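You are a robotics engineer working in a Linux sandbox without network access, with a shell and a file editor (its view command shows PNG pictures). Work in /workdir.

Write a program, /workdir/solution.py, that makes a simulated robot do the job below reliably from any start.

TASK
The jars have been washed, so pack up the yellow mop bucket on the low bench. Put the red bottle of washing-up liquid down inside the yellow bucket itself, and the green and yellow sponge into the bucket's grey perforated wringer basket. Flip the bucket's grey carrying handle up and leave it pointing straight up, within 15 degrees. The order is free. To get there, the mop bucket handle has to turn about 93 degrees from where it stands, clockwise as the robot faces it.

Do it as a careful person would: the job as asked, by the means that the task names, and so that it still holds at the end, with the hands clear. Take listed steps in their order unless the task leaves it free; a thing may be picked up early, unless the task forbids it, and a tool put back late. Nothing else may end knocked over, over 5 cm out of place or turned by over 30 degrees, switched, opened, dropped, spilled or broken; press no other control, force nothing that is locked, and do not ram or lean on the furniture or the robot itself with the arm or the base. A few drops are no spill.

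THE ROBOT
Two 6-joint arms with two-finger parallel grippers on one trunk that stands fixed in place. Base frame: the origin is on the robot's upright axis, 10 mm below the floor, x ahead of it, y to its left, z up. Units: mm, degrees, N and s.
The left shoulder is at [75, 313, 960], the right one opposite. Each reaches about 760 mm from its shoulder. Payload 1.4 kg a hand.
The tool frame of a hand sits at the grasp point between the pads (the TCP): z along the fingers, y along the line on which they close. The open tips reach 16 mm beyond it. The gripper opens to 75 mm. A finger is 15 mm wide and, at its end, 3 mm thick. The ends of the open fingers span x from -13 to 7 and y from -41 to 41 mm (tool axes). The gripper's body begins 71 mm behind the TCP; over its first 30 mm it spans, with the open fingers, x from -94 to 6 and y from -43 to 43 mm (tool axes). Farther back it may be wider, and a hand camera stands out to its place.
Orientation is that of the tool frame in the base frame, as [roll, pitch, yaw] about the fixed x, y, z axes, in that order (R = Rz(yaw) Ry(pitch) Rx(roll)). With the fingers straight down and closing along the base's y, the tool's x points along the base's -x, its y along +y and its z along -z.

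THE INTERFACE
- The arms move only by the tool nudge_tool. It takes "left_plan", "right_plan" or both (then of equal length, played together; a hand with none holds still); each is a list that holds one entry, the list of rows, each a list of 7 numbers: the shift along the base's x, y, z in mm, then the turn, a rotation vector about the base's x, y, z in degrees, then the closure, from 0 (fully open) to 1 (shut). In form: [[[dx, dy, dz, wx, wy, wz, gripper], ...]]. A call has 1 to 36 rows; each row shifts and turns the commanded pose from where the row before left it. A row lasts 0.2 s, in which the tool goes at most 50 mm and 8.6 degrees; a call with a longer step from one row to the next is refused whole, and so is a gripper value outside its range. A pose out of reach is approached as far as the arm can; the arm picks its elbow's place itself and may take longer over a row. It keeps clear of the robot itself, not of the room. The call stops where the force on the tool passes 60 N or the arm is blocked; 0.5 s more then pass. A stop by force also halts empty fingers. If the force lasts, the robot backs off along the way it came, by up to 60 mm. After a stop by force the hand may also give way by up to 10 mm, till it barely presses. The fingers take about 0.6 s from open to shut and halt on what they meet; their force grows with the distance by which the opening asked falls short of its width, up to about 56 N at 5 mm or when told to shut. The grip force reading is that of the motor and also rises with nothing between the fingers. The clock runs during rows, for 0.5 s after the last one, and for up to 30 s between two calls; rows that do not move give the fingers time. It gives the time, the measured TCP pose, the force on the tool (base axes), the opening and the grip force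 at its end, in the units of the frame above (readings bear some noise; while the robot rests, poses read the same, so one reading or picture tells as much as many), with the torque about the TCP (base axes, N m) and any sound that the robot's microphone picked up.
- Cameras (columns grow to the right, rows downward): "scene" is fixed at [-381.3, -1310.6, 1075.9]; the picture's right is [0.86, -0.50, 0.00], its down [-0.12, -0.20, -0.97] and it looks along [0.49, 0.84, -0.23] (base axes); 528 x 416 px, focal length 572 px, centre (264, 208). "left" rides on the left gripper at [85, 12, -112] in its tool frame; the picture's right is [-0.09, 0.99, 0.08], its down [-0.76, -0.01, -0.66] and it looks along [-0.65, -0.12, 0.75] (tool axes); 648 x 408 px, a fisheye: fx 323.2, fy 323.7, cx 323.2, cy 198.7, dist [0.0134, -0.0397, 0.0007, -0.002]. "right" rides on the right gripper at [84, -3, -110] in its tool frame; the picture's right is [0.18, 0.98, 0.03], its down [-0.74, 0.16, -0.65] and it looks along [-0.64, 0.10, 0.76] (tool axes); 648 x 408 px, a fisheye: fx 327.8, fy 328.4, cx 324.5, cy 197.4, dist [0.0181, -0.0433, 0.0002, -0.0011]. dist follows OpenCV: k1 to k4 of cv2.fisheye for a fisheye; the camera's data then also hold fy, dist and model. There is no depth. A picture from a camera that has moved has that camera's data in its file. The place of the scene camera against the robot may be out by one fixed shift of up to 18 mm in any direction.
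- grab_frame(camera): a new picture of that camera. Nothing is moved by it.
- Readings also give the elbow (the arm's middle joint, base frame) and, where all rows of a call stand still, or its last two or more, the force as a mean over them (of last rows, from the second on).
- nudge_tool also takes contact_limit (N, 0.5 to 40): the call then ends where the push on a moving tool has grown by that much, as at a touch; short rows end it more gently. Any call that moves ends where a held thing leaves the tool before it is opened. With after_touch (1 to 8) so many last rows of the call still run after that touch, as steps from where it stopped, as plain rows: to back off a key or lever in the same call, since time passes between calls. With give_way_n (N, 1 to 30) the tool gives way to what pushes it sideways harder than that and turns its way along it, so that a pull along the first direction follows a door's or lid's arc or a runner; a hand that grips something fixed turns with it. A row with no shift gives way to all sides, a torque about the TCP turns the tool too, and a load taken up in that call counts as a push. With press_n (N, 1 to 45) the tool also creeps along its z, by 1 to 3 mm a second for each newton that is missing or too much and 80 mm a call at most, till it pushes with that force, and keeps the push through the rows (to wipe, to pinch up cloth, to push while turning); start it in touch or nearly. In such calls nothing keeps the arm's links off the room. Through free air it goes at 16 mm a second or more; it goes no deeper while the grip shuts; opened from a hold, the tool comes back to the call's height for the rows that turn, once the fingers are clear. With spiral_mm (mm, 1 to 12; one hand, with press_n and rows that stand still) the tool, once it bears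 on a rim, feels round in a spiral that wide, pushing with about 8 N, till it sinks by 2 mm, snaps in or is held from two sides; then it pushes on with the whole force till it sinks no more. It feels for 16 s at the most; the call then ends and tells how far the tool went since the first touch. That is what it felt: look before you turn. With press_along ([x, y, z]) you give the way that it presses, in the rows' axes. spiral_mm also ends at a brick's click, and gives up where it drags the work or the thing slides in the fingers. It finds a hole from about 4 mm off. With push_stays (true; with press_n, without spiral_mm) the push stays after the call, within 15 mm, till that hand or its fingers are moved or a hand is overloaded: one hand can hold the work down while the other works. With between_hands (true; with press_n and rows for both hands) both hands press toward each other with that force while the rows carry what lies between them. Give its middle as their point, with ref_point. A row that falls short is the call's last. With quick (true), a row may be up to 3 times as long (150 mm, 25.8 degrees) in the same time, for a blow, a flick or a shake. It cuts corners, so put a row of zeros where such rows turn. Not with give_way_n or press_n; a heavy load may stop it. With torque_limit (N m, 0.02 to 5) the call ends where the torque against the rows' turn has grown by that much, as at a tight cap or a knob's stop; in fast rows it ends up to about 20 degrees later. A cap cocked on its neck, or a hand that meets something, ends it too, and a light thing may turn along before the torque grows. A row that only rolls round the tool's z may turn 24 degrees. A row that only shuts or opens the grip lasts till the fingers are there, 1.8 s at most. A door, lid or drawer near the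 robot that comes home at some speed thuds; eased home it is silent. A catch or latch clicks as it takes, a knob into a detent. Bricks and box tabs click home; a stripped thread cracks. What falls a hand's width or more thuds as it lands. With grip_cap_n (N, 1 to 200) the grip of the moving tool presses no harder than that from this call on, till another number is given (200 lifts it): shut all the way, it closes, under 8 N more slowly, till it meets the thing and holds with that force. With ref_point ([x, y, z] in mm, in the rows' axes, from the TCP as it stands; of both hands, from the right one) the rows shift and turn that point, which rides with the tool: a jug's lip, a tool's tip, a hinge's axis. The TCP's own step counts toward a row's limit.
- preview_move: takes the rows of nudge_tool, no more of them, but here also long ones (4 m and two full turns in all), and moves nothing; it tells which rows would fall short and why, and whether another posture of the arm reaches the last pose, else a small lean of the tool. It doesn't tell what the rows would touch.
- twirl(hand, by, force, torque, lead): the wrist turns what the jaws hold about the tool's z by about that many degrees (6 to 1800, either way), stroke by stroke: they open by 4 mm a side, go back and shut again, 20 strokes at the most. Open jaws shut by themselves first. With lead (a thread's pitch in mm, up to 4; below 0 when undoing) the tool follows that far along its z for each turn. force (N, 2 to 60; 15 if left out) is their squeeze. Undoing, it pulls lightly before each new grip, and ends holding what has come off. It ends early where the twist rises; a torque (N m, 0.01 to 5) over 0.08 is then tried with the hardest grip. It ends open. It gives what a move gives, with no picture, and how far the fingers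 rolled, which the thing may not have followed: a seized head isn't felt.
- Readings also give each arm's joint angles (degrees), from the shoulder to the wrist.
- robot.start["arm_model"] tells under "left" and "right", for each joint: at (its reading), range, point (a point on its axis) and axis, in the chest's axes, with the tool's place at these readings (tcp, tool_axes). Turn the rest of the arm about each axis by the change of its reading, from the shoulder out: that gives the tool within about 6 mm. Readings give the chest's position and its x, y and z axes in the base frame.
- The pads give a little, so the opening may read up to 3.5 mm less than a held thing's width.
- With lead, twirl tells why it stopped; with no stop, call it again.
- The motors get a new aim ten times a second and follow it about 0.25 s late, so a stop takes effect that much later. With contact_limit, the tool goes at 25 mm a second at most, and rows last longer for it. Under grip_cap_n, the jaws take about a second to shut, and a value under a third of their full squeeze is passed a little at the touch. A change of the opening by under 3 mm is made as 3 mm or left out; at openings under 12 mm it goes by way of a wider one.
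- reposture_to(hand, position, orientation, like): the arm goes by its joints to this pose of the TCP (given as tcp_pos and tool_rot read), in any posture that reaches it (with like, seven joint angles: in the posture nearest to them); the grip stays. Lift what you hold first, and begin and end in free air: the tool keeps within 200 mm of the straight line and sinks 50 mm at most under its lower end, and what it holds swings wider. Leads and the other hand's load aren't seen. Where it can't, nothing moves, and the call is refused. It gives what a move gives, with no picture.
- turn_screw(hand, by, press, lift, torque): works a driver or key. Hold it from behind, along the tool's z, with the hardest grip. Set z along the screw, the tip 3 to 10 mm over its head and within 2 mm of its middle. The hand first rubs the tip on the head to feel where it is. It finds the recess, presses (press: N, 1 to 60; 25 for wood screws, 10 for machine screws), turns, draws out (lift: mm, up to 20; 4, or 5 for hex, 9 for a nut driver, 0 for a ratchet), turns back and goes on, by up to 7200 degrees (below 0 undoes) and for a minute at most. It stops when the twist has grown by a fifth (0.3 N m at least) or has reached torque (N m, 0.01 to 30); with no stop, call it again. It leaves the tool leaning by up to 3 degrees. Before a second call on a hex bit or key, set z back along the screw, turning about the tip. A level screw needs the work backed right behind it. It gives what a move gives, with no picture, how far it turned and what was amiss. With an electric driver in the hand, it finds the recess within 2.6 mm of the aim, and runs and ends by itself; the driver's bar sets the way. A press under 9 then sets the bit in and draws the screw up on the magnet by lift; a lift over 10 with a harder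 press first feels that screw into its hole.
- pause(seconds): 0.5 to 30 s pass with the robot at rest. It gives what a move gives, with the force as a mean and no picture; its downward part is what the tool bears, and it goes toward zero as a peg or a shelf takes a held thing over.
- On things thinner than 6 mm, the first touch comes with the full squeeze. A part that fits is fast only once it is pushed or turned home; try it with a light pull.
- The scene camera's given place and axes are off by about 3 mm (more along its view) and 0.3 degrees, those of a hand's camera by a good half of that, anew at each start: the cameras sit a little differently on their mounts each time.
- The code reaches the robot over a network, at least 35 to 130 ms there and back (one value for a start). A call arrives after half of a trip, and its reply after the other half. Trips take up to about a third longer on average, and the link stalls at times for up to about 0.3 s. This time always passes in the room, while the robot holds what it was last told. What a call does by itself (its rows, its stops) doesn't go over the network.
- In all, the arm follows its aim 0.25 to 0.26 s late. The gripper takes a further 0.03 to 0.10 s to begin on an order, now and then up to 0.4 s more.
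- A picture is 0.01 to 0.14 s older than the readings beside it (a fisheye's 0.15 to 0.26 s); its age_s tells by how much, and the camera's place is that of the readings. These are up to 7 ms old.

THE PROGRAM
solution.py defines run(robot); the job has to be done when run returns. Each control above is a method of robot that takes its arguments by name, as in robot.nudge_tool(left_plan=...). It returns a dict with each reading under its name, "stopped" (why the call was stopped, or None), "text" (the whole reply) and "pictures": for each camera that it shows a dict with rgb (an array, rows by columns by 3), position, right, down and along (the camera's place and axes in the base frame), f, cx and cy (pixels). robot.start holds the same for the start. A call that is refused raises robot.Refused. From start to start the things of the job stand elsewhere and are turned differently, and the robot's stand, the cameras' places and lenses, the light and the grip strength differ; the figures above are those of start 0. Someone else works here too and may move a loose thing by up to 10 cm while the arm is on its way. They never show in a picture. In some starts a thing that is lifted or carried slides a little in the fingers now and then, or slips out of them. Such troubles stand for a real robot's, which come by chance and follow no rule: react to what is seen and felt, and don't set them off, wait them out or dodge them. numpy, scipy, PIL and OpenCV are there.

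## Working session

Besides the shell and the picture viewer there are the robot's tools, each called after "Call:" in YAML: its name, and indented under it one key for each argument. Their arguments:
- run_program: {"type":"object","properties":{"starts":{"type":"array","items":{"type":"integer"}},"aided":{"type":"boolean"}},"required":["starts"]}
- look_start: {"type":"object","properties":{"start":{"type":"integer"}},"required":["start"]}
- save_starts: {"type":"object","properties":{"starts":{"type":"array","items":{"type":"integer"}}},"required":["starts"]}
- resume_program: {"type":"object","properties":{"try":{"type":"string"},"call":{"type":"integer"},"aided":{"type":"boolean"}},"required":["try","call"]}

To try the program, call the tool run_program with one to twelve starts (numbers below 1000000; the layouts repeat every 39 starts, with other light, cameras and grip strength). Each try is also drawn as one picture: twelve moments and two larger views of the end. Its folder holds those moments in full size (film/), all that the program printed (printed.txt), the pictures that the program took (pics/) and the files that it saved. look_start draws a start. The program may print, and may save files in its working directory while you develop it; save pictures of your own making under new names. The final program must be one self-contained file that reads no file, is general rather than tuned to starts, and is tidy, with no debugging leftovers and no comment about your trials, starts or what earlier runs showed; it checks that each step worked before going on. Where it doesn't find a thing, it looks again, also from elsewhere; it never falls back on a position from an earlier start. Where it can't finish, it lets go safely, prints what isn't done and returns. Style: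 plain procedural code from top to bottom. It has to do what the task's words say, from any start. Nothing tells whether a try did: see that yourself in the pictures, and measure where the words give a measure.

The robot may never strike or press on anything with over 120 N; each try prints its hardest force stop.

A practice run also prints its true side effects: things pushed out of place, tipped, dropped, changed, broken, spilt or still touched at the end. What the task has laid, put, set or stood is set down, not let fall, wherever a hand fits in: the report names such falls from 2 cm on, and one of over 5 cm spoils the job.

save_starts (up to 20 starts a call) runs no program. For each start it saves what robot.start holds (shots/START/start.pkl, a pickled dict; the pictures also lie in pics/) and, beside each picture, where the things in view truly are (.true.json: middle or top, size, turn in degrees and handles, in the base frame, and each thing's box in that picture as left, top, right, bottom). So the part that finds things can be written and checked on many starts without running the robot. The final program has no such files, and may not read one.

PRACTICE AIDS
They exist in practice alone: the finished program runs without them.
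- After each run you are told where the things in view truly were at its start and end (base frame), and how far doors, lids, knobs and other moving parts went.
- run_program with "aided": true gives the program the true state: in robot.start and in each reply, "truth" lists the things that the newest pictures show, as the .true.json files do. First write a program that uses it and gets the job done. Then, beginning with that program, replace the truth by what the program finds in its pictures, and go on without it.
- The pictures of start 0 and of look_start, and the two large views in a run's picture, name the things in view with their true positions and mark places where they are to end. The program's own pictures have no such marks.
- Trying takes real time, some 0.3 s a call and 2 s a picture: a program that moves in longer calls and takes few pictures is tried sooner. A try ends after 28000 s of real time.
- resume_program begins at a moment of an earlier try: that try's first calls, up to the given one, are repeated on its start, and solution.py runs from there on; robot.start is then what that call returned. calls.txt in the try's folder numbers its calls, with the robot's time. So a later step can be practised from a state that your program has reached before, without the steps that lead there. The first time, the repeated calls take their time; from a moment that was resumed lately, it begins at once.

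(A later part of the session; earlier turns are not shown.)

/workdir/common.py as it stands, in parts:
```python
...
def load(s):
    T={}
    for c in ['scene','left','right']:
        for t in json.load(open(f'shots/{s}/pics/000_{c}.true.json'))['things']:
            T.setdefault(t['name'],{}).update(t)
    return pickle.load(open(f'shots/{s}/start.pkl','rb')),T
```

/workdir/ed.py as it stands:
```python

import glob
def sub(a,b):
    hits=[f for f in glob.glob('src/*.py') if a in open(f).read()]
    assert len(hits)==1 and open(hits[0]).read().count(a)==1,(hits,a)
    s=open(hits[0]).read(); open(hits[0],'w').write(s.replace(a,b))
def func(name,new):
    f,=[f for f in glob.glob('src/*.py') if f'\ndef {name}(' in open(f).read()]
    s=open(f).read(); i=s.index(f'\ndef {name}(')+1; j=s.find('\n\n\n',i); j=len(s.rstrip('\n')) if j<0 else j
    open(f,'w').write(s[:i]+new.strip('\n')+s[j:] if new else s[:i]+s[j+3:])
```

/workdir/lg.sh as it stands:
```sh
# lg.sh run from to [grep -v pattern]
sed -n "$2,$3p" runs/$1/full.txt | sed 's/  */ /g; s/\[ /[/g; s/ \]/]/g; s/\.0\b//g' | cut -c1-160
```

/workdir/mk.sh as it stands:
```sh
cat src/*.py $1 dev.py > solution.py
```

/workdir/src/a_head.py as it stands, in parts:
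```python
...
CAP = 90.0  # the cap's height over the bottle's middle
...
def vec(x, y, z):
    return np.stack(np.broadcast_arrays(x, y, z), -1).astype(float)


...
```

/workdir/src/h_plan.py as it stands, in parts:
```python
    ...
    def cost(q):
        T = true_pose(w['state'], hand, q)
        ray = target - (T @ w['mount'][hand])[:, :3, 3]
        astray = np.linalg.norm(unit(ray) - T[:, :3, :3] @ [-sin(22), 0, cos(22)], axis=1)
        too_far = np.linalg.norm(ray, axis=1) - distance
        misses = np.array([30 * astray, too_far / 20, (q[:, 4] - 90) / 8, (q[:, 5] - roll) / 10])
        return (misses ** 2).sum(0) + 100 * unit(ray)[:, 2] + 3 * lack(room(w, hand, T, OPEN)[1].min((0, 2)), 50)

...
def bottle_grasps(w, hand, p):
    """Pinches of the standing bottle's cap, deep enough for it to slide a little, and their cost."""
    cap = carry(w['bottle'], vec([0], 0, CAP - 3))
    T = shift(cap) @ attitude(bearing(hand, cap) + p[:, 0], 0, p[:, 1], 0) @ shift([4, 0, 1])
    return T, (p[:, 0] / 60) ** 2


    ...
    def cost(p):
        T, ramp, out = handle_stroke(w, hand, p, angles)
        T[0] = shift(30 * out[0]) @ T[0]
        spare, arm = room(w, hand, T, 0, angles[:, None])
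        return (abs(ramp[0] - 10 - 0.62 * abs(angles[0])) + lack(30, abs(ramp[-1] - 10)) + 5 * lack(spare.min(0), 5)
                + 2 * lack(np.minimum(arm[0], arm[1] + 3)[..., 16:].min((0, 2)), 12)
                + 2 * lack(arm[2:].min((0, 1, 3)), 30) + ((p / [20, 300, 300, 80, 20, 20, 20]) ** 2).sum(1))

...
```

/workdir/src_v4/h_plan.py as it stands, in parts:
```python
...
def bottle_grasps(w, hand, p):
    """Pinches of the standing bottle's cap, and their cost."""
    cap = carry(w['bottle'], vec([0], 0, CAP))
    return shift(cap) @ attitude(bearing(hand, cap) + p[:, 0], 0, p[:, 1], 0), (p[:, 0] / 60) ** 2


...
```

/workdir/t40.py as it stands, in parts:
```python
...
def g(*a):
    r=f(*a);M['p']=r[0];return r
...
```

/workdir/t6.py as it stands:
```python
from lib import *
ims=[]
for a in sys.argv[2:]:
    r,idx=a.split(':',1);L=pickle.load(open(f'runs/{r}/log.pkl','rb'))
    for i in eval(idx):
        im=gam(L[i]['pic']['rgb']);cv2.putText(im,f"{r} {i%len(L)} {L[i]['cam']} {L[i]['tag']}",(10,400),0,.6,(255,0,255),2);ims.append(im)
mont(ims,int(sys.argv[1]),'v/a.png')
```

Call:
run_program:
  starts: [85,114,6,82]
  aided: true

```text
start 85: the program ran to its end; ended at 430 s after 247 calls; force stops 0; side effects: none; picture: runs/037_start85/film.png
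truly, at the start (base frame, mm): washing-up liquid middle [324.0, 405.0, 494.0], turned 86.0 degrees; mop bucket top [410.0, 97.0, 386.0], turned 23.0 degrees; sponge middle [423.0, -121.0, 398.0]; mop bucket top [553.0, 159.0, 539.0], turned 23.0 degrees; mop bucket handle middle [530.0, 48.0, 623.0], turned to 93.0 degrees (shut 93.0, open -93.0)
truly, at the end (base frame, mm): washing-up liquid middle [354.0, 435.0, 494.0], turned 82.0 degrees; mop bucket top [410.0, 97.0, 386.0], turned 23.0 degrees; sponge middle [423.0, -121.0, 398.0]; mop bucket handle middle [530.0, 48.0, 623.0], turned to 93.0 degrees (shut 93.0, open -93.0); mop bucket middle [493.0, 133.0, 527.0], turned 23.0 degrees; jar lid middle [527.0, -487.0, 799.0], turned -52.0 degrees
truly, parts that move: mop bucket handle turns from 93 (shut) to -93 (open) degrees: 93 at the start, 93 to 93 on the way, 93 at the end
!  5:[30.2>30.2]ok 5:[29.9>29.9]ok 0:[29.9>29.9]ok 0:[30.2>30.2]ok
!  -3:[30.7>29.9]ok 5:[29.9>29.9]ok 0:[29.9>29.9]ok -3:[30.2>0.0]stopped in row 7
!  0:[29.9>29.9]ok -6:[33.8>30.2]ok
Done: the bucket is packed and its handle is up.

start 114: the program ran to its end; ended at 431 s after 241 calls; force stops 0; side effects: none; picture: runs/037_start114/film.png
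truly, at the start (base frame, mm): washing-up liquid middle [398.0, 289.0, 488.0], turned -96.0 degrees; mop bucket top [606.0, 91.0, 379.0], turned -158.0 degrees; sponge middle [502.0, -172.0, 392.0]; mop bucket top [462.0, 33.0, 532.0], turned -158.0 degrees; mop bucket handle middle [487.0, 144.0, 617.0], turned to 93.0 degrees (shut 93.0, open -93.0)
truly, at the end (base frame, mm): washing-up liquid middle [374.0, 278.0, 488.0], turned -79.0 degrees; mop bucket top [606.0, 91.0, 379.0], turned -158.0 degrees; sponge middle [502.0, -172.0, 392.0]; mop bucket top [462.0, 33.0, 532.0], turned -158.0 degrees; mop bucket handle middle [487.0, 144.0, 617.0], turned to 93.0 degrees (shut 93.0, open -93.0); mop bucket middle [522.0, 57.0, 520.0], turned -158.0 degrees; jar lid middle [590.0, -459.0, 792.0], turned -117.0 degrees
truly, parts that move: mop bucket handle turns from 93 (shut) to -93 (open) degrees: 93 at the start, 93 to 93 on the way, 93 at the end
!  5:[30.0>30.0]ok 5:[30.0>30.0]ok 0:[31.2>30.2]ok 0:[30.8>0.0]stopped in row 8
!  -3:[31.0>30.5]ok 5:[30.0>30.0]ok 0:[30.2>0.0]stopped in row 7 -3:[32.2>0.0]stopped in r
!  0:[30.5>30.5]ok -6:[32.0>30.2]ok
Done: the bucket is packed and its handle is up.

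start 6: the program ran to its end; ended at 432 s after 242 calls; force stops 0; side effects: none; picture: runs/037_start6/film.png
truly, at the start (base frame, mm): washing-up liquid middle [538.0, 409.0, 497.0], turned 159.0 degrees; mop bucket top [422.0, 199.0, 388.0], turned 2.0 degrees; sponge middle [461.0, -54.0, 401.0]; mop bucket top [577.0, 203.0, 541.0], turned 2.0 degrees; mop bucket handle middle [515.0, 109.0, 626.0], turned to 93.0 degrees (shut 93.0, open -93.0)
truly, at the end (base frame, mm): washing-up liquid middle [561.0, 410.0, 497.0], turned 162.0 degrees; mop bucket top [422.0, 199.0, 388.0], turned 2.0 degrees; sponge middle [461.0, -54.0, 401.0]; mop bucket top [577.0, 203.0, 541.0], turned 2.0 degrees; mop bucket handle middle [515.0, 109.0, 626.0], turned to 93.0 degrees (shut 93.0, open -93.0); mop bucket middle [512.0, 202.0, 529.0], turned 2.0 degrees
truly, parts that move: mop bucket handle turns from 93 (shut) to -93 (open) degrees: 93 at the start, 93 to 93 on the way, 93 at the end
!  5:[29.9>29.9]ok 5:[29.9>29.9]ok 0:[30.0>30.0]ok 0:[30.0>30.0]ok
!  -3:[30.0>30.0]ok 5:[29.9>0.0]stopped in row 9 0:[29.9>29.9]ok -3:[30.0>30.0]ok
!  0:[30.9>0.0]stopped in row 9 -6:[32.1>0.0]stopped in row 9
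Done: the bucket is packed and its handle is up.

start 82: the program ran to its end; ended at 458 s after 233 calls; force stops 0; side effects: none; picture: runs/037_start82/film.png
truly, at the start (base frame, mm): washing-up liquid middle [400.0, 406.0, 492.0], turned 160.0 degrees; sponge middle [395.0, -232.0, 396.0]; mop bucket top [464.0, 56.0, 536.0], turned 170.0 degrees; mop bucket handle middle [543.0, 136.0, 621.0], turned to 93.0 degrees (shut 93.0, open -93.0)
truly, at the end (base frame, mm): washing-up liquid middle [423.0, 392.0, 492.0], turned 155.0 degrees; sponge middle [395.0, -232.0, 396.0]; mop bucket top [464.0, 56.0, 536.0], turned 170.0 degrees; mop bucket handle middle [543.0, 136.0, 621.0], turned to 93.0 degrees (shut 93.0, open -93.0); mop bucket middle [527.0, 45.0, 524.0], turned 170.0 degrees; jar lid middle [586.0, -521.0, 796.0], turned -37.0 degrees
truly, parts that move: mop bucket handle turns from 93 (shut) to -93 (open) degrees: 93 at the start, 93 to 93 on the way, 93 at the end
!  5:[30.0>30.0]ok 5:[30.0>0.0]stopped in row 8 0:[30.8>30.2]ok 0:[29.0>0.0]stopped in row
!  -3:[29.1>0.0]stopped in row 7 5:[29.9>29.9]ok 0:[30.2>30.2]ok -3:[32.4>32.1]ok
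!  0:[33.9>33.9]ok -6:[36.5>36.5]ok
Done: the bucket is packed and its handle is up.
```

Call:
run_program:
  starts: [79,81,86,87]
  aided: true

```text
start 79: the program ran to its end; ended at 519 s after 257 calls; force stops 0; side effects: none; picture: runs/038_start79/film.png
truly, at the start (base frame, mm): washing-up liquid middle [491.0, 268.0, 489.0], turned -114.0 degrees; mop bucket top [663.0, 34.0, 381.0], turned -178.0 degrees; sponge middle [371.0, -186.0, 393.0]; mop bucket top [508.0, 29.0, 534.0], turned -178.0 degrees; mop bucket handle middle [570.0, 124.0, 618.0], turned to 93.0 degrees (shut 93.0, open -93.0)
truly, at the end (base frame, mm): washing-up liquid middle [551.0, 264.0, 489.0], turned -110.0 degrees; mop bucket top [663.0, 34.0, 381.0], turned -178.0 degrees; sponge middle [371.0, -186.0, 393.0]; mop bucket top [508.0, 29.0, 534.0], turned -178.0 degrees; mop bucket handle middle [570.0, 124.0, 618.0], turned to 93.0 degrees (shut 93.0, open -93.0); mop bucket middle [573.0, 31.0, 522.0], turned -178.0 degrees; jar lid middle [532.0, -499.0, 794.0], turned -104.0 degrees
truly, parts that move: mop bucket handle turns from 93 (shut) to -93 (open) degrees: 93 at the start, 93 to 93 on the way, 93 at the end
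!  5:[28.9>28.9]ok 5:[28.9>28.9]ok 0:[28.1>28.1]ok 0:[28.5>28.5]ok
!  -3:[32.6>32.2]ok 5:[28.9>28.9]ok 0:[28.9>28.9]ok -3:[28.9>28.9]ok
!  0:[28.5>28.5]ok -6:[32.6>32.2]ok
Done: the bucket is packed and its handle is up.

start 81: the program ran to its end; ended at 445 s after 247 calls; force stops 0; side effects: none; picture: runs/038_start81/film.png
truly, at the start (base frame, mm): washing-up liquid middle [523.0, 327.0, 494.0], turned -39.0 degrees; mop bucket top [608.0, 108.0, 385.0], turned -165.0 degrees; sponge middle [491.0, -197.0, 398.0]; mop bucket top [458.0, 68.0, 538.0], turned -165.0 degrees; mop bucket handle middle [497.0, 174.0, 623.0], turned to 93.0 degrees (shut 93.0, open -93.0)
truly, at the end (base frame, mm): washing-up liquid middle [554.0, 314.0, 494.0], turned -24.0 degrees; mop bucket top [608.0, 108.0, 385.0], turned -165.0 degrees; sponge middle [491.0, -197.0, 398.0]; mop bucket top [458.0, 68.0, 538.0], turned -165.0 degrees; mop bucket handle middle [497.0, 174.0, 623.0], turned to 93.0 degrees (shut 93.0, open -93.0); mop bucket middle [521.0, 85.0, 526.0], turned -165.0 degrees; jar lid middle [469.0, -541.0, 798.0], turned -83.0 degrees
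truly, parts that move: mop bucket handle turns from 93 (shut) to -93 (open) degrees: 93 at the start, 93 to 93 on the way, 93 at the end
!  5:[30.1>0.0]stopped in row 9 5:[30.1>0.0]stopped in row 8 0:[31.1>30.1]ok 0:[32.2>32.2]
!  -3:[34.3>33.2]ok 5:[30.1>30.1]ok 0:[31.8>31.5]ok -3:[34.6>0.0]stopped in row 9
!  0:[32.9>30.1]ok -6:[35.3>30.1]ok
Done: the bucket is packed and its handle is up.

start 86: the program ran to its end; ended at 450 s after 257 calls; force stops 0; side effects: none; picture: runs/038_start86/film.png
truly, at the start (base frame, mm): washing-up liquid middle [466.0, 292.0, 488.0], turned -34.0 degrees; mop bucket top [411.0, -10.0, 379.0], turned -7.0 degrees; sponge middle [534.0, -306.0, 391.0]; mop bucket top [565.0, -30.0, 532.0], turned -7.0 degrees; mop bucket handle middle [489.0, -114.0, 616.0], turned to 93.0 degrees (shut 93.0, open -93.0)
truly, at the end (base frame, mm): washing-up liquid middle [430.0, 281.0, 488.0], turned -33.0 degrees; mop bucket top [411.0, -10.0, 379.0], turned -7.0 degrees; sponge middle [534.0, -306.0, 391.0]; mop bucket top [565.0, -30.0, 532.0], turned -7.0 degrees; mop bucket handle middle [489.0, -114.0, 616.0], turned to 93.0 degrees (shut 93.0, open -93.0); mop bucket middle [501.0, -22.0, 520.0], turned -7.0 degrees; jar lid middle [456.0, -607.0, 792.0], turned -90.0 degrees
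truly, parts that move: mop bucket handle turns from 93 (shut) to -93 (open) degrees: 93 at the start, 93 to 93 on the way, 93 at the end
!  5:[30.0>30.0]ok 5:[30.0>30.0]ok 0:[30.0>30.0]ok 0:[30.0>30.0]ok
!  -3:[30.0>30.0]ok 5:[30.0>30.0]ok 0:[30.0>30.0]ok -3:[30.0>30.0]ok
!  0:[30.0>30.0]ok -6:[30.0>30.0]ok
Done: the bucket is packed and its handle is up.

start 87: the program ran to its end; ended at 394 s after 247 calls; force stops 0; side effects: none; picture: runs/038_start87/film.png
truly, at the start (base frame, mm): washing-up liquid middle [468.0, 341.0, 490.0], turned -23.0 degrees; mop bucket top [442.0, 52.0, 381.0], turned 6.0 degrees; sponge middle [528.0, -305.0, 394.0]; mop bucket top [597.0, 67.0, 534.0], turned 6.0 degrees; mop bucket handle middle [542.0, -31.0, 619.0], turned to 93.0 degrees (shut 93.0, open -93.0)
truly, at the end (base frame, mm): washing-up liquid middle [537.0, 353.0, 490.0], turned -21.0 degrees; sponge middle [528.0, -305.0, 394.0]; mop bucket handle middle [542.0, -31.0, 619.0], turned to 93.0 degrees (shut 93.0, open -93.0); mop bucket middle [532.0, 61.0, 522.0], turned 6.0 degrees; jar lid middle [553.0, -616.0, 794.0], turned -123.0 degrees
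truly, parts that move: mop bucket handle turns from 93 (shut) to -93 (open) degrees: 93 at the start, 93 to 93 on the way, 93 at the end
!  5:[29.8>29.8]ok 5:[30.0>30.0]ok 0:[30.0>30.0]ok 0:[30.0>30.0]ok
!  -3:[30.0>30.0]ok 5:[30.0>30.0]ok 0:[30.0>0.0]stopped in row 1 -3:[30.0>0.0]stopped in r
!  0:[30.0>30.0]ok -6:[30.2>0.0]stopped in row 1
Done: the bucket is packed and its handle is up.
```

```bash
cd /workdir && export OMP_NUM_THREADS=1 OPENBLAS_NUM_THREADS=1; cat > e10.py <<'E'
from ed import *
sub("vec([0], 0, CAP - 3))","vec([0], 0, CAP))")
sub("Pinches of the standing bottle's cap, deep enough for it to slide a little, and their cost.","Pinches of the standing bottle's cap, and their cost.")
E
python e10.py; sh mk.sh
```

```text
(no output)
```

Call:
run_program:
  starts: [88,89,49,50,127,128]
  aided: true

```text
start 88: the program ran to its end; ended at 1100 s after 346 calls; force stops 0; side effects: none; picture: runs/039_start88/film.png
truly, at the start (base frame, mm): washing-up liquid middle [534.0, 383.0, 496.0], turned 71.0 degrees; mop bucket top [640.0, 171.0, 388.0], turned -169.0 degrees; sponge middle [612.0, -180.0, 400.0]; mop bucket top [487.0, 141.0, 541.0], turned -169.0 degrees; mop bucket handle middle [533.0, 245.0, 625.0], turned to 93.0 degrees (shut 93.0, open -93.0)
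truly, at the end (base frame, mm): washing-up liquid middle [652.0, 176.0, 500.0], turned 111.0 degrees; mop bucket top [623.0, 165.0, 388.0], turned -170.0 degrees; sponge middle [571.0, -187.0, 416.0]; mop bucket top [471.0, 137.0, 541.0], turned -170.0 degrees; mop bucket handle middle [534.0, 153.0, 723.0], turned to 2.8 degrees (shut 93.0, open -93.0); jar lid middle [557.0, -482.0, 801.0], turned -105.0 degrees
truly, parts that move: mop bucket handle turns from 93 (shut) to -93 (open) degrees: 93 at the start, 2.8 to 93 on the way, 2.8 at the end
Mishap: the sponge is not to be seen on the bench
Mishap: the sponge is not to be seen on the bench
Mishap: the sponge is not to be seen on the bench
Mishap: the sponge is not to be seen on the bench
Mishap: the sponge is not to be seen on the bench
Not done: putting the sponge in.

start 89: the program ran to its end; ended at 336 s after 158 calls; force stops 0; side effects: sponge was dropped, not set down; sponge was let fall 14 cm into its place; picture: runs/039_start89/film.png
truly, at the start (base frame, mm): washing-up liquid middle [46.0, 557.0, 487.0], turned -70.0 degrees; mop bucket top [418.0, 464.0, 378.0], turned -123.0 degrees; sponge middle [585.0, 127.0, 390.0]; mop bucket top [334.0, 334.0, 531.0], turned -123.0 degrees; mop bucket handle middle [291.0, 438.0, 615.0], turned to 93.0 degrees (shut 93.0, open -93.0)
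truly, at the end (base frame, mm): washing-up liquid middle [414.0, 494.0, 491.0], turned -15.0 degrees; mop bucket top [419.0, 465.0, 378.0], turned -122.0 degrees; sponge middle [350.0, 328.0, 563.0]; mop bucket top [336.0, 334.0, 531.0], turned -122.0 degrees; mop bucket handle middle [369.0, 390.0, 713.0], turned to 1.1 degrees (shut 93.0, open -93.0)
truly, parts that move: mop bucket handle turns from 93 (shut) to -93 (open) degrees: 93 at the start, 1.1 to 93 on the way, 1.1 at the end
! 135 heard: thud
Done: the bucket is packed and its handle is up.

start 49: the program ran to its end; ended at 482 s after 214 calls; force stops 0; side effects: none; picture: runs/039_start49/film.png
truly, at the start (base frame, mm): washing-up liquid middle [534.0, 383.0, 496.0], turned 71.0 degrees; mop bucket top [640.0, 171.0, 388.0], turned -169.0 degrees; sponge middle [612.0, -180.0, 400.0]; mop bucket top [487.0, 141.0, 541.0], turned -169.0 degrees; mop bucket handle middle [533.0, 245.0, 625.0], turned to 93.0 degrees (shut 93.0, open -93.0)
truly, at the end (base frame, mm): washing-up liquid middle [648.0, 173.0, 500.0], turned 110.0 degrees; sponge middle [482.0, 152.0, 557.0]; mop bucket top [477.0, 148.0, 541.0], turned -172.0 degrees; mop bucket handle middle [542.0, 156.0, 723.0], turned to -0.5 degrees (shut 93.0, open -93.0); jar lid middle [557.0, -482.0, 801.0], turned -105.0 degrees
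truly, parts that move: mop bucket handle turns from 93 (shut) to -93 (open) degrees: 93 at the start, -0.5 to 93 on the way, -0.5 at the end
Done: the bucket is packed and its handle is up.

start 50: the program ran to its end; ended at 419 s after 119 calls; force stops 0; side effects: none; picture: runs/039_start50/film.png
truly, at the start (base frame, mm): washing-up liquid middle [46.0, 557.0, 487.0], turned -70.0 degrees; mop bucket top [418.0, 464.0, 378.0], turned -123.0 degrees; sponge middle [585.0, 127.0, 390.0]; mop bucket top [334.0, 334.0, 531.0], turned -123.0 degrees; mop bucket handle middle [291.0, 438.0, 615.0], turned to 93.0 degrees (shut 93.0, open -93.0)
truly, at the end (base frame, mm): washing-up liquid middle [408.0, 490.0, 491.0], turned -171.0 degrees; sponge middle [469.0, 167.0, 390.0]; mop bucket top [335.0, 333.0, 531.0], turned -123.0 degrees; mop bucket handle middle [368.0, 389.0, 713.0], turned to 1.7 degrees (shut 93.0, open -93.0)
truly, parts that move: mop bucket handle turns from 93 (shut) to -93 (open) degrees: 93 at the start, 1.7 to 93 on the way, 1.7 at the end
Mishap: the place for the sponge is out of reach
Mishap: the place for the sponge is out of reach
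Mishap: the place for the sponge is out of reach
Mishap: the place for the sponge is out of reach
Mishap: the place for the sponge is out of reach
Not done: putting the sponge in.

start 127: the program ran to its end; ended at 791 s after 288 calls; force stops 0; side effects: none; picture: runs/039_start127/film.png
truly, at the start (base frame, mm): washing-up liquid middle [534.0, 383.0, 496.0], turned 71.0 degrees; mop bucket top [640.0, 171.0, 388.0], turned -169.0 degrees; sponge middle [612.0, -180.0, 400.0]; mop bucket top [487.0, 141.0, 541.0], turned -169.0 degrees; mop bucket handle middle [533.0, 245.0, 625.0], turned to 93.0 degrees (shut 93.0, open -93.0)
truly, at the end (base frame, mm): washing-up liquid middle [643.0, 174.0, 500.0], turned 117.0 degrees; mop bucket top [617.0, 163.0, 388.0], turned -168.0 degrees; sponge middle [456.0, 136.0, 557.0]; mop bucket top [465.0, 131.0, 541.0], turned -168.0 degrees; mop bucket handle middle [528.0, 145.0, 723.0], turned to 0.3 degrees (shut 93.0, open -93.0); jar lid middle [557.0, -482.0, 801.0], turned -105.0 degrees
truly, parts that move: mop bucket handle turns from 93 (shut) to -93 (open) degrees: 93 at the start, 0.3 to 93 on the way, 0.3 at the end
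Mishap: the sponge is not to be seen on the bench
Done: the bucket is packed and its handle is up.

start 128: the program ran to its end; ended at 833 s after 329 calls; force stops 0; side effects: none; picture: runs/039_start128/film.png
truly, at the start (base frame, mm): washing-up liquid middle [46.0, 557.0, 487.0], turned -70.0 degrees; mop bucket top [418.0, 464.0, 378.0], turned -123.0 degrees; sponge middle [585.0, 127.0, 390.0]; mop bucket top [334.0, 334.0, 531.0], turned -123.0 degrees; mop bucket handle middle [291.0, 438.0, 615.0], turned to 93.0 degrees (shut 93.0, open -93.0)
truly, at the end (base frame, mm): washing-up liquid middle [405.0, 491.0, 491.0], turned -171.0 degrees; mop bucket top [425.0, 464.0, 378.0], turned -121.0 degrees; sponge middle [341.0, 329.0, 547.0]; mop bucket top [345.0, 331.0, 531.0], turned -121.0 degrees; mop bucket handle middle [376.0, 388.0, 713.0], turned to 1.6 degrees (shut 93.0, open -93.0)
truly, parts that move: mop bucket handle turns from 93 (shut) to -93 (open) degrees: 93 at the start, 1.6 to 93 on the way, 1.6 at the end
Mishap: a pose is out of reach
Mishap: the place for the sponge is out of reach
Mishap: stopped in row 13 (left hand): the held thing left the tool; the commanded pose is
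Mishap: stopped in row 8 (left hand): the held thing left the tool; the commanded pose is 
Mishap: the place for the sponge is out of reach
Mishap: the place for the sponge is out of reach
Mishap: the place for the sponge is out of reach
Mishap: the sponge has slipped out
Mishap: stopped in row 6 (left hand): the held thing left the tool; the commanded pose is 
Mishap: stopped in row 8 (left hand): the held thing left the tool; the commanded pose is 
Mishap: stopped in row 8 (left hand): the held thing left the tool; the commanded pose is 
Done: the bucket is packed and its handle is up.
```

```bash
cd /workdir; cat > sp.sh <<'E'
# sp.sh run pattern count : log from first match, brief
n=$(grep -n "$2" runs/$1/full.txt | head -1 | cut -d: -f1); sh lg.sh $1 $n 9999 | sed 's/ B \[.*//; s/ c[0-9]* t[0-9]*\]/]/; s/\. / /g; s/\.\]/]/g' | grep -v -E "${4:-NONE}" | head -$3
E
sh sp.sh 039_start88 wipe 14 ' mv '; echo; sh sp.sh 039_start89 wipe 24 'mv draw|mv pick_up.*w 7'; echo; sh sp.sh 039_start50 wipe 14 ' mv '; echo;  sh sp.sh 039_start128 wipe 60 ' mv | fl |refit|packed|None'
```

```text
[45] wipe right 31 [19 40 -26 30 1] 565
[47] spot sponge right None 0.5
[48] spot sponge right None 0.63
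[49] spot sponge scene [10.1 -2 13.4] dyaw 89 tilt 90/33 0.9
[50] spot sponge right None 0.55
[51] spot sponge left None 0.55
[52] spot sponge scene [10.3 -3.9 13.2] dyaw 89 tilt 90/33 0.93
[53] spot sponge right None 0.55
[54] spot sponge left None 0.7
[55] spot sponge scene [10.5 -4.1 -1.9] dyaw -1 tilt 90/33 0.92
[56] spot sponge right None 0.53
[57] spot sponge left [7.9 -5.6 -2.1] dyaw -1 tilt 90/33 0.44
[58] spot sponge right None 0.54
[59] spot sponge left None 0.57

[35] wipe left 36 [28 34 -32 34 1] 553
[37] spot sponge left [5.8 -4.4 4.4] dyaw -2 tilt 0/16 0.56
[38] spot sponge left [-4.8 -0.8 4.4] dyaw -2 tilt 0/16 0.57
[38] plan sponge left [3.9 0.1] q [-21 120 38 -11 89 14] held [14 1 1]
[38] wipe left 0 [-3 24 6 0 -1] 489
[40] spot sponge left [5.8 -3.1 4.4] dyaw 1 tilt 0/16 0.4
[41] spot sponge left [-1.3 -5.5 4.4] dyaw 0 tilt 0/16 0.41
[41] plan sponge left [0 0] q [-22 116 41 11 83 3] held [-9 -3 9]
[42] refit sponge [-1.4 0.8 3.6] 0.99 was [-1.3 -5.5 4.4] dyaw 0 tilt 0/16
[43] refit sponge [0.9 -0.3 0.1] 0.99 was [-2.7 -4.7 8] dyaw 0 tilt 0/16
[43] mv take_hold l lag [-2.2 1.1 1.9] w 74.9 0.3
[44] grip take_hold l lag [2.8 1 0.3] w 51.5 4
[44] mv pick_up l lag [-3 2.9 0.3] w 51.5 3.9 [-5.7 -7.1 6] dyaw -3 tilt 1/29
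[44] settle l lag [4 -2.4 3.1] w 51.5 3.8 0
[44] place 0 [-17.9 -8.6 2.8 1.8 -3.8 -17.8 0.1 -0] l lag [4 -2.4 3.1] w 51.5 3.8 W 0 [-6.6 -7.5 6] dyaw -3 tilt 1/30
[46] mv put_in l lag [-6 -1.8 -0.8] w 51.5 3.4 [-4.7 -5.7 7.6] dyaw -7 tilt 17/34
[48] mv put_in l lag [-0.4 -0.5 0] w 51.5 4 [-5.2 -6.9 7.5] dyaw -6 tilt 16/34
[50] mv put_in l lag [-0.4 -1 -0.2] w 51.5 4 [-6.5 -6.2 7.3] dyaw -6 tilt 16/34
[52] mv set_down l lag [-0 -0.4 0.6] w 51.5 3.3 [-6.7 -6.2 3.1] dyaw -4 tilt 16/31
[52] fl relax l lag [0.3 -0.5 0.1] w 51.3 3.2
[53] grip set_down l lag [-8.7 -5.3 2.8] w 74.3 0.1
[54] fl put_in l lag [-3.2 -1.5 0.6] w 74.3 0
! 135 heard: thud
[55] packed sponge True [60.6 18.2 187.7] 31

[28] wipe left 35 [30 33 -37 34 1] 553
[30] spot sponge left [0.9 -1.2 4.2] dyaw -1 tilt 0/16 0.53
[31] spot sponge left [0.4 -2.6 4.2] dyaw -0 tilt 0/16 0.56
[31] plan sponge left [4.2 0] q [-21 120 37 -12 89 14] held [11 0 3]
[31] wipe left 0 [-4 26 7 0 -1] 490
[33] spot sponge left [-0.9 -1.7 4.2] dyaw 1 tilt 0/16 0.38
[34] spot sponge left [-12.3 -1.5 4.2] dyaw -0 tilt 0/16 0.43
[34] plan sponge left [0.5 12.2] q [-24 116 41 4 85 11] held [29 4 -0]
[34] plan sponge left [18.4 0] q [-21 109 66 -19 89 16] held [-1 -2 8]
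[34] plan sponge left [15.9 0] q [-16 116 39 15 107 35] held [2 1 8]
[34] plan sponge left [13.3 0.5] q [-16 116 40 14 105 31] held [2 1 7]
[34] plan sponge left [12.9 2.5] q [-17 115 42 10 102 24] held [7 1 5]
[34] plan sponge left [12.6 5.1] q [-19 115 45 5 98 21] held [10 0 2]
Mishap: the place for the sponge is out of reach

[31] wipe left 33 [30 33 -36 32 1] 553
[33] spot sponge left [1.1 -4.2 5.1] dyaw -1 tilt 0/16 0.52
[34] spot sponge left [-0.2 -4.4 5.1] dyaw -1 tilt 0/16 0.55
[34] plan sponge left [4.2 0] q [-21 120 38 -13 88 14] held [9 -0 4]
[34] wipe left 0 [-4 27 6 0 -1] 490
[36] spot sponge left [-4 -2.5 5.1] dyaw -1 tilt 0/16 0.38
[37] spot sponge left [-5.7 -5.6 5.1] dyaw -2 tilt 0/16 0.44
[37] plan sponge left [0 11.3] q [-23 116 43 -0 86 11] held [27 3 -1]
[37] plan sponge left [18.4 1.2] q [-18 112 54 -9 100 24] held [5 -0 1]
[37] plan sponge left [16.4 0] q [-17 116 40 11 103 33] held [2 1 7]
[37] plan sponge left [13.6 0] q [-16 116 40 13 104 33] held [-7 2 10]
[37] plan sponge left [13 0] q [-17 116 40 10 102 25] held [-0 1 8]
[37] plan sponge left [12.7 1.5] q [-18 116 43 6 98 23] held [3 0 4]
Mishap: the place for the sponge is out of reach
[39] spot sponge left [-6.7 -6.2 5.1] dyaw -1 tilt 0/16 0.43
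[39] plan sponge left [0 6.9] q [-23 116 42 3 85 10] held [18 2 3]
[39] plan sponge left [18.3 0] q [-21 109 66 -20 90 18] held [-5 -2 11]
[39] plan sponge left [17.1 3.5] q [-18 116 43 5 100 30] held [7 -1 1]
[39] plan sponge left [13.8 0] q [-16 116 40 13 104 32] held [-5 2 9]
[39] plan sponge left [13.1 0] q [-17 116 41 10 101 26] held [-1 1 8]
[39] plan sponge left [12.6 2] q [-18 115 43 6 99 24] held [3 0 4]
[42] grip take_hold l lag [0.3 1.4 -0.5] w 51.5 3.6
Mishap: stopped in row 13 (left hand): the held thing left the tool; the commanded pose is now the measured one
[44] spot sponge left [-5 -3.3 5.1] dyaw 0 tilt 0/16 0.39
[44] plan sponge left [0 7.6] q [-22 116 42 3 85 9] held [21 2 2]
[44] plan sponge left [18.5 0] q [-20 109 65 -19 89 16] held [-6 -2 11]
[44] plan sponge left [17.1 4.7] q [-18 116 42 6 100 29] held [10 -2 1]
[44] plan sponge left [14.2 0] q [-16 116 39 13 104 31] held [-2 2 9]
[44] plan sponge left [13.2 0.5] q [-17 116 41 10 101 25] held [2 1 7]
[44] plan sponge left [12.6 2.7] q [-18 115 43 6 98 20] held [6 0 4]
[47] grip take_hold l lag [0.8 -0.8 0.3] w 51.1 2.5
Mishap: stopped in row 8 (left hand): the held thing left the tool; the commanded pose is now the measured one
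[49] spot sponge left [-3.7 -5 5] dyaw -0 tilt 0/16 0.39
[49] plan sponge left [0 13.2] q [-22 116 42 0 86 10] held [29 4 -2]
[49] plan sponge left [18.5 3.7] q [-17 112 54 -10 100 24] held [10 -1 -1]
[49] plan sponge left [17.2 6.1] q [-18 116 42 5 100 28] held [13 -2 -0]
[49] plan sponge left [14 0] q [-16 116 39 13 103 31] held [-1 1 9]
[49] plan sponge left [13 0.9] q [-17 116 41 10 101 25] held [4 0 7]
[49] plan sponge left [12.7 3.5] q [-18 115 43 5 96 20] held [7 0 3]
Mishap: the place for the sponge is out of reach
[51] spot sponge left [-10.9 -2.4 5] dyaw 0 tilt 0/16 0.41
[51] plan sponge left [0 11.1] q [-22 116 42 4 85 9] held [27 3 1]
[51] plan sponge left [18.5 0] q [-17 109 58 -0 97 28] held [-25 3 14]
[51] plan sponge left [16.7 0] q [-20 109 60 -2 90 25] held [-26 1 14]
[51] plan sponge left [16.4 9] q [-19 116 42 6 98 27] held [17 -2 -0]
[51] plan sponge left [13.3 6.6] q [-17 116 41 10 100 26] held [9 -0 5]
[51] plan sponge left [12.9 7.3] q [-18 116 42 6 96 20] held [12 -0 1]
Mishap: the place for the sponge is out of reach
[53] spot sponge left [-2.4 -3.8 4.6] dyaw 0 tilt 0/16 0.44
[53] plan sponge left [1.3 7.9] q [-23 116 42 2 83 9] held [22 2 2]
[53] plan sponge left [18.7 0] q [-19 109 63 -15 89 13] held [-9 -2 10]
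[53] plan sponge left [17 5.5] q [-18 116 41 7 99 29] held [12 -2 3]
[53] plan sponge left [14.7 0] q [-16 117 38 14 103 31] held [-1 1 9]
[53] plan sponge left [13.3 0.8] q [-17 116 40 10 100 25] held [3 0 7]
[53] plan sponge left [12.6 3.4] q [-18 116 42 6 97 20] held [8 0 4]
[56] grip take_hold l lag [0.8 -1.1 -0.7] w 51.5 3
[56] place 8.7 [-22.5 -14.6 24.6 -0.5 7.2 -19.6 0 0.1] l lag [0 -0.3 0.1] w 51.5 3 W 0 [-7.8 -1.2 17.6] dyaw -1 tilt 1/19
Mishap: the place for the sponge is out of reach
[58] grip set_down l lag [0.2 -0.9 0.5] w 74.5 0
[62] spot sponge left [-3.3 -4.1 4.4] dyaw -1 tilt 0/16 0.4
```

```bash
cd /workdir; export OMP_NUM_THREADS=1 OPENBLAS_NUM_THREADS=1; python t6.py 3 '039_start89:[43,44,51,52,53]' '039_start88:[47,48,49,50]' > /dev/null
```

```text
(no output)
```

View /workdir/v/a.png

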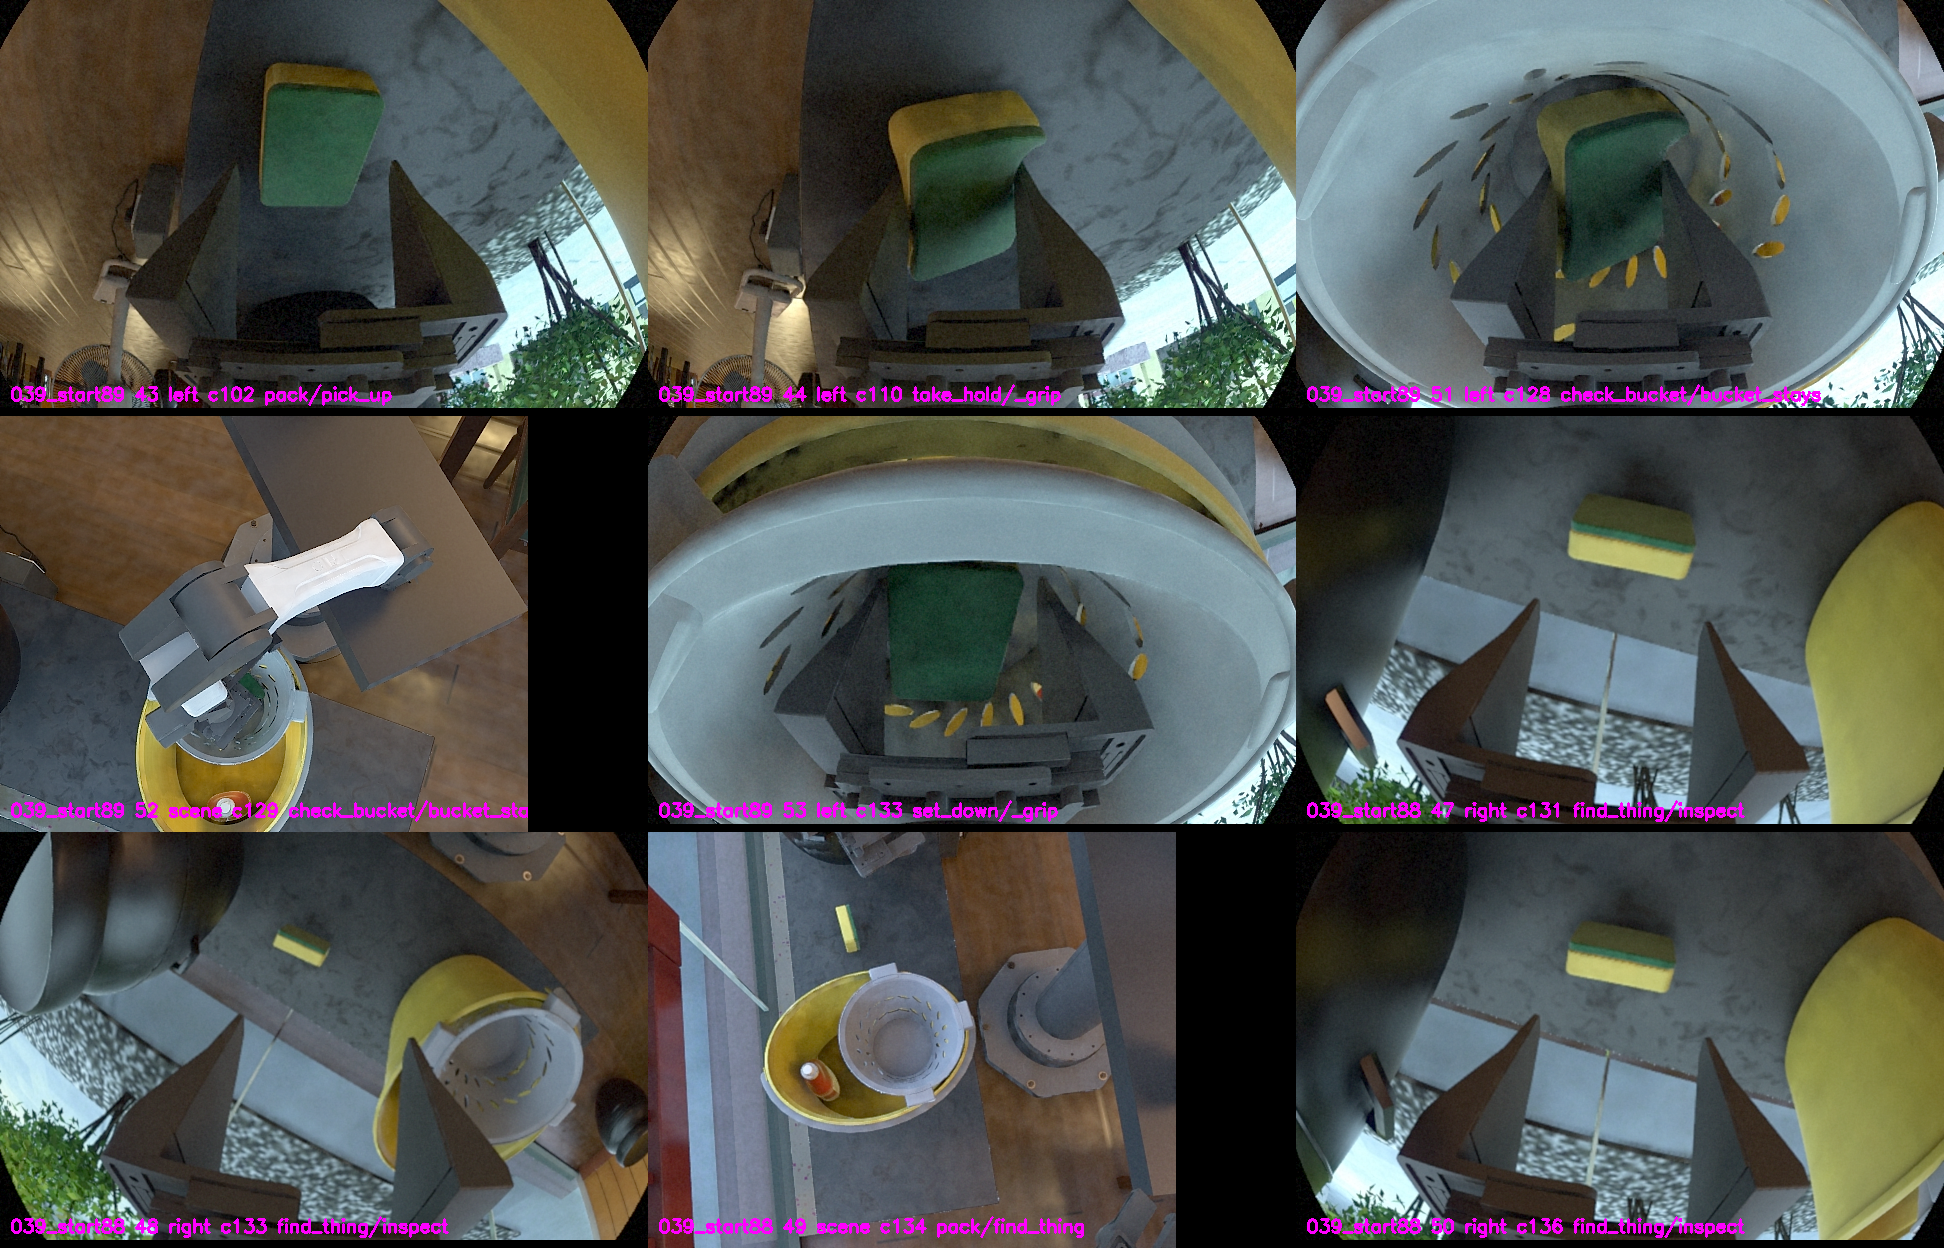

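```bash
cd /workdir; export OMP_NUM_THREADS=1 OPENBLAS_NUM_THREADS=1; sed -n '128,137p' runs/039_start89/calls.txt | cut -c1-100; python - <<'E'
import pickle,numpy as np
C=pickle.load(open('runs/039_start89/calls.pkl','rb'))
for k in range(129,137):
    n,kw,r=C[k];print(k,n,np.array(kw.get('left_plan',[[[0]]]))[0].sum(0).round(1),r.get('left_tcp_pos'),r.get('left_width'),[ (t['centre'],t['top_z']) for t in r.get('truth') or [] if t['name']=='sponge'])
E
cat > solution.py <<'E'
import numpy as np,cv2
def run(robot):
    ims=[]
    for i in range(6):
        r=robot.nudge_tool(left_plan=[[[0.4,0,4,0,0,0,1/75]]*5]);g=robot.grab_frame(camera='left');ims.append(g['pictures']['left']['rgb'])
        print(r['left_tcp_pos'],r['left_width'],[(t['centre'],t['top_z']) for t in g.get('truth') or [] if t['name']=='sponge'])
    cv2.imwrite('m.png',(255*(np.vstack([np.hstack(ims[:3]),np.hstack(ims[3:])])[...,::-1]/255)**.6).astype(np.uint8))
E
```

```text
128 276.1 s grab_frame
129 276.3 s grab_frame
130 278.2 s nudge_tool
131 279.1 s nudge_tool
132 280.1 s nudge_tool
133 280.2 s grab_frame
134 280.3 s grab_frame
135 284.4 s nudge_tool
136 287.2 s nudge_tool
137 288.0 s nudge_tool
129 nudge_tool [ -1.7   0.4 -19.1   0.    0.    0.    1.9] [308.3, 329.2, 568.6] 51.5 [([321.0, 332.0, 559.0], 590.0)]
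130 nudge_tool [-0.2 -1.3  1.9 -0.2 -0.1 -0.1  0.6] [308.6, 328.7, 568.7] 51.3 [([321.0, 332.0, 559.0], 590.0)]
131 nudge_tool [0. 0. 0. 0. 0. 0. 0.] [299.6, 323.9, 571.4] 74.3 [([334.0, 328.0, 548.0], 565.0)]
132 grab_frame [0] None None [([334.0, 328.0, 548.0], 565.0)]
133 grab_frame [0] None None [([334.0, 328.0, 548.0], 565.0)]
134 nudge_tool [ 1.040e+01 -4.100e+00  1.246e+02  1.000e-01  1.000e-01  3.000e-01
  2.000e-01] [315.9, 324.8, 687.6] 74.3 [([342.0, 332.0, 656.0], 677.0)]
135 nudge_tool [ 2.810e+01 -1.790e+01  1.509e+02  8.000e-01  1.350e+01 -2.850e+01
  1.000e-01] [342.6, 306.6, 837.3] 74.3 [([350.0, 328.0, 563.0], 594.0)]
136 nudge_tool [0. 0. 0. 0. 0. 0. 0.] [342.9, 306.7, 837.6] 74.3 [([350.0, 328.0, 563.0], 594.0)]
```

Call:
resume_program:
  try: "039_start89"
  call: 133
  aided: true

```text
start 89: the program ran to its end; ended at 290 s after 12 calls; force stops 0; side effects: sponge is still touched; picture: runs/040_start89/film.png
truly, at the start (base frame, mm): washing-up liquid middle [46.0, 557.0, 487.0], turned -70.0 degrees; mop bucket top [418.0, 464.0, 378.0], turned -123.0 degrees; sponge middle [585.0, 127.0, 390.0]; mop bucket top [334.0, 334.0, 531.0], turned -123.0 degrees; mop bucket handle middle [291.0, 438.0, 615.0], turned to 93.0 degrees (shut 93.0, open -93.0)
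truly, at the end (base frame, mm): washing-up liquid middle [414.0, 494.0, 491.0], turned -15.0 degrees; sponge middle [342.0, 334.0, 653.0]; mop bucket handle middle [293.0, 438.0, 615.0], turned to 93.0 degrees (shut 93.0, open -93.0); mop bucket middle [371.0, 389.0, 519.0], turned -122.0 degrees
truly, parts that move: mop bucket handle turns from 93 (shut) to -93 (open) degrees: 93 at the start, 93 to 93 on the way, 93 at the end
[305.3, 326.1, 583.6] 74.3 [([332.0, 332.0, 555.0], 577.0)]
[309.9, 327.2, 603.6] 74.3 [([337.0, 333.0, 574.0], 595.0)]
[310.9, 327.3, 623.2] 74.3 [([337.0, 333.0, 594.0], 614.0)]
[313.3, 327.2, 642.7] 74.3 [([340.0, 333.0, 613.0], 633.0)]
[315.6, 327.2, 664.2] 74.5 [([341.0, 334.0, 634.0], 654.0)]
[316.6, 327.7, 682.5] 74.3 [([342.0, 334.0, 652.0], 673.0)]
```

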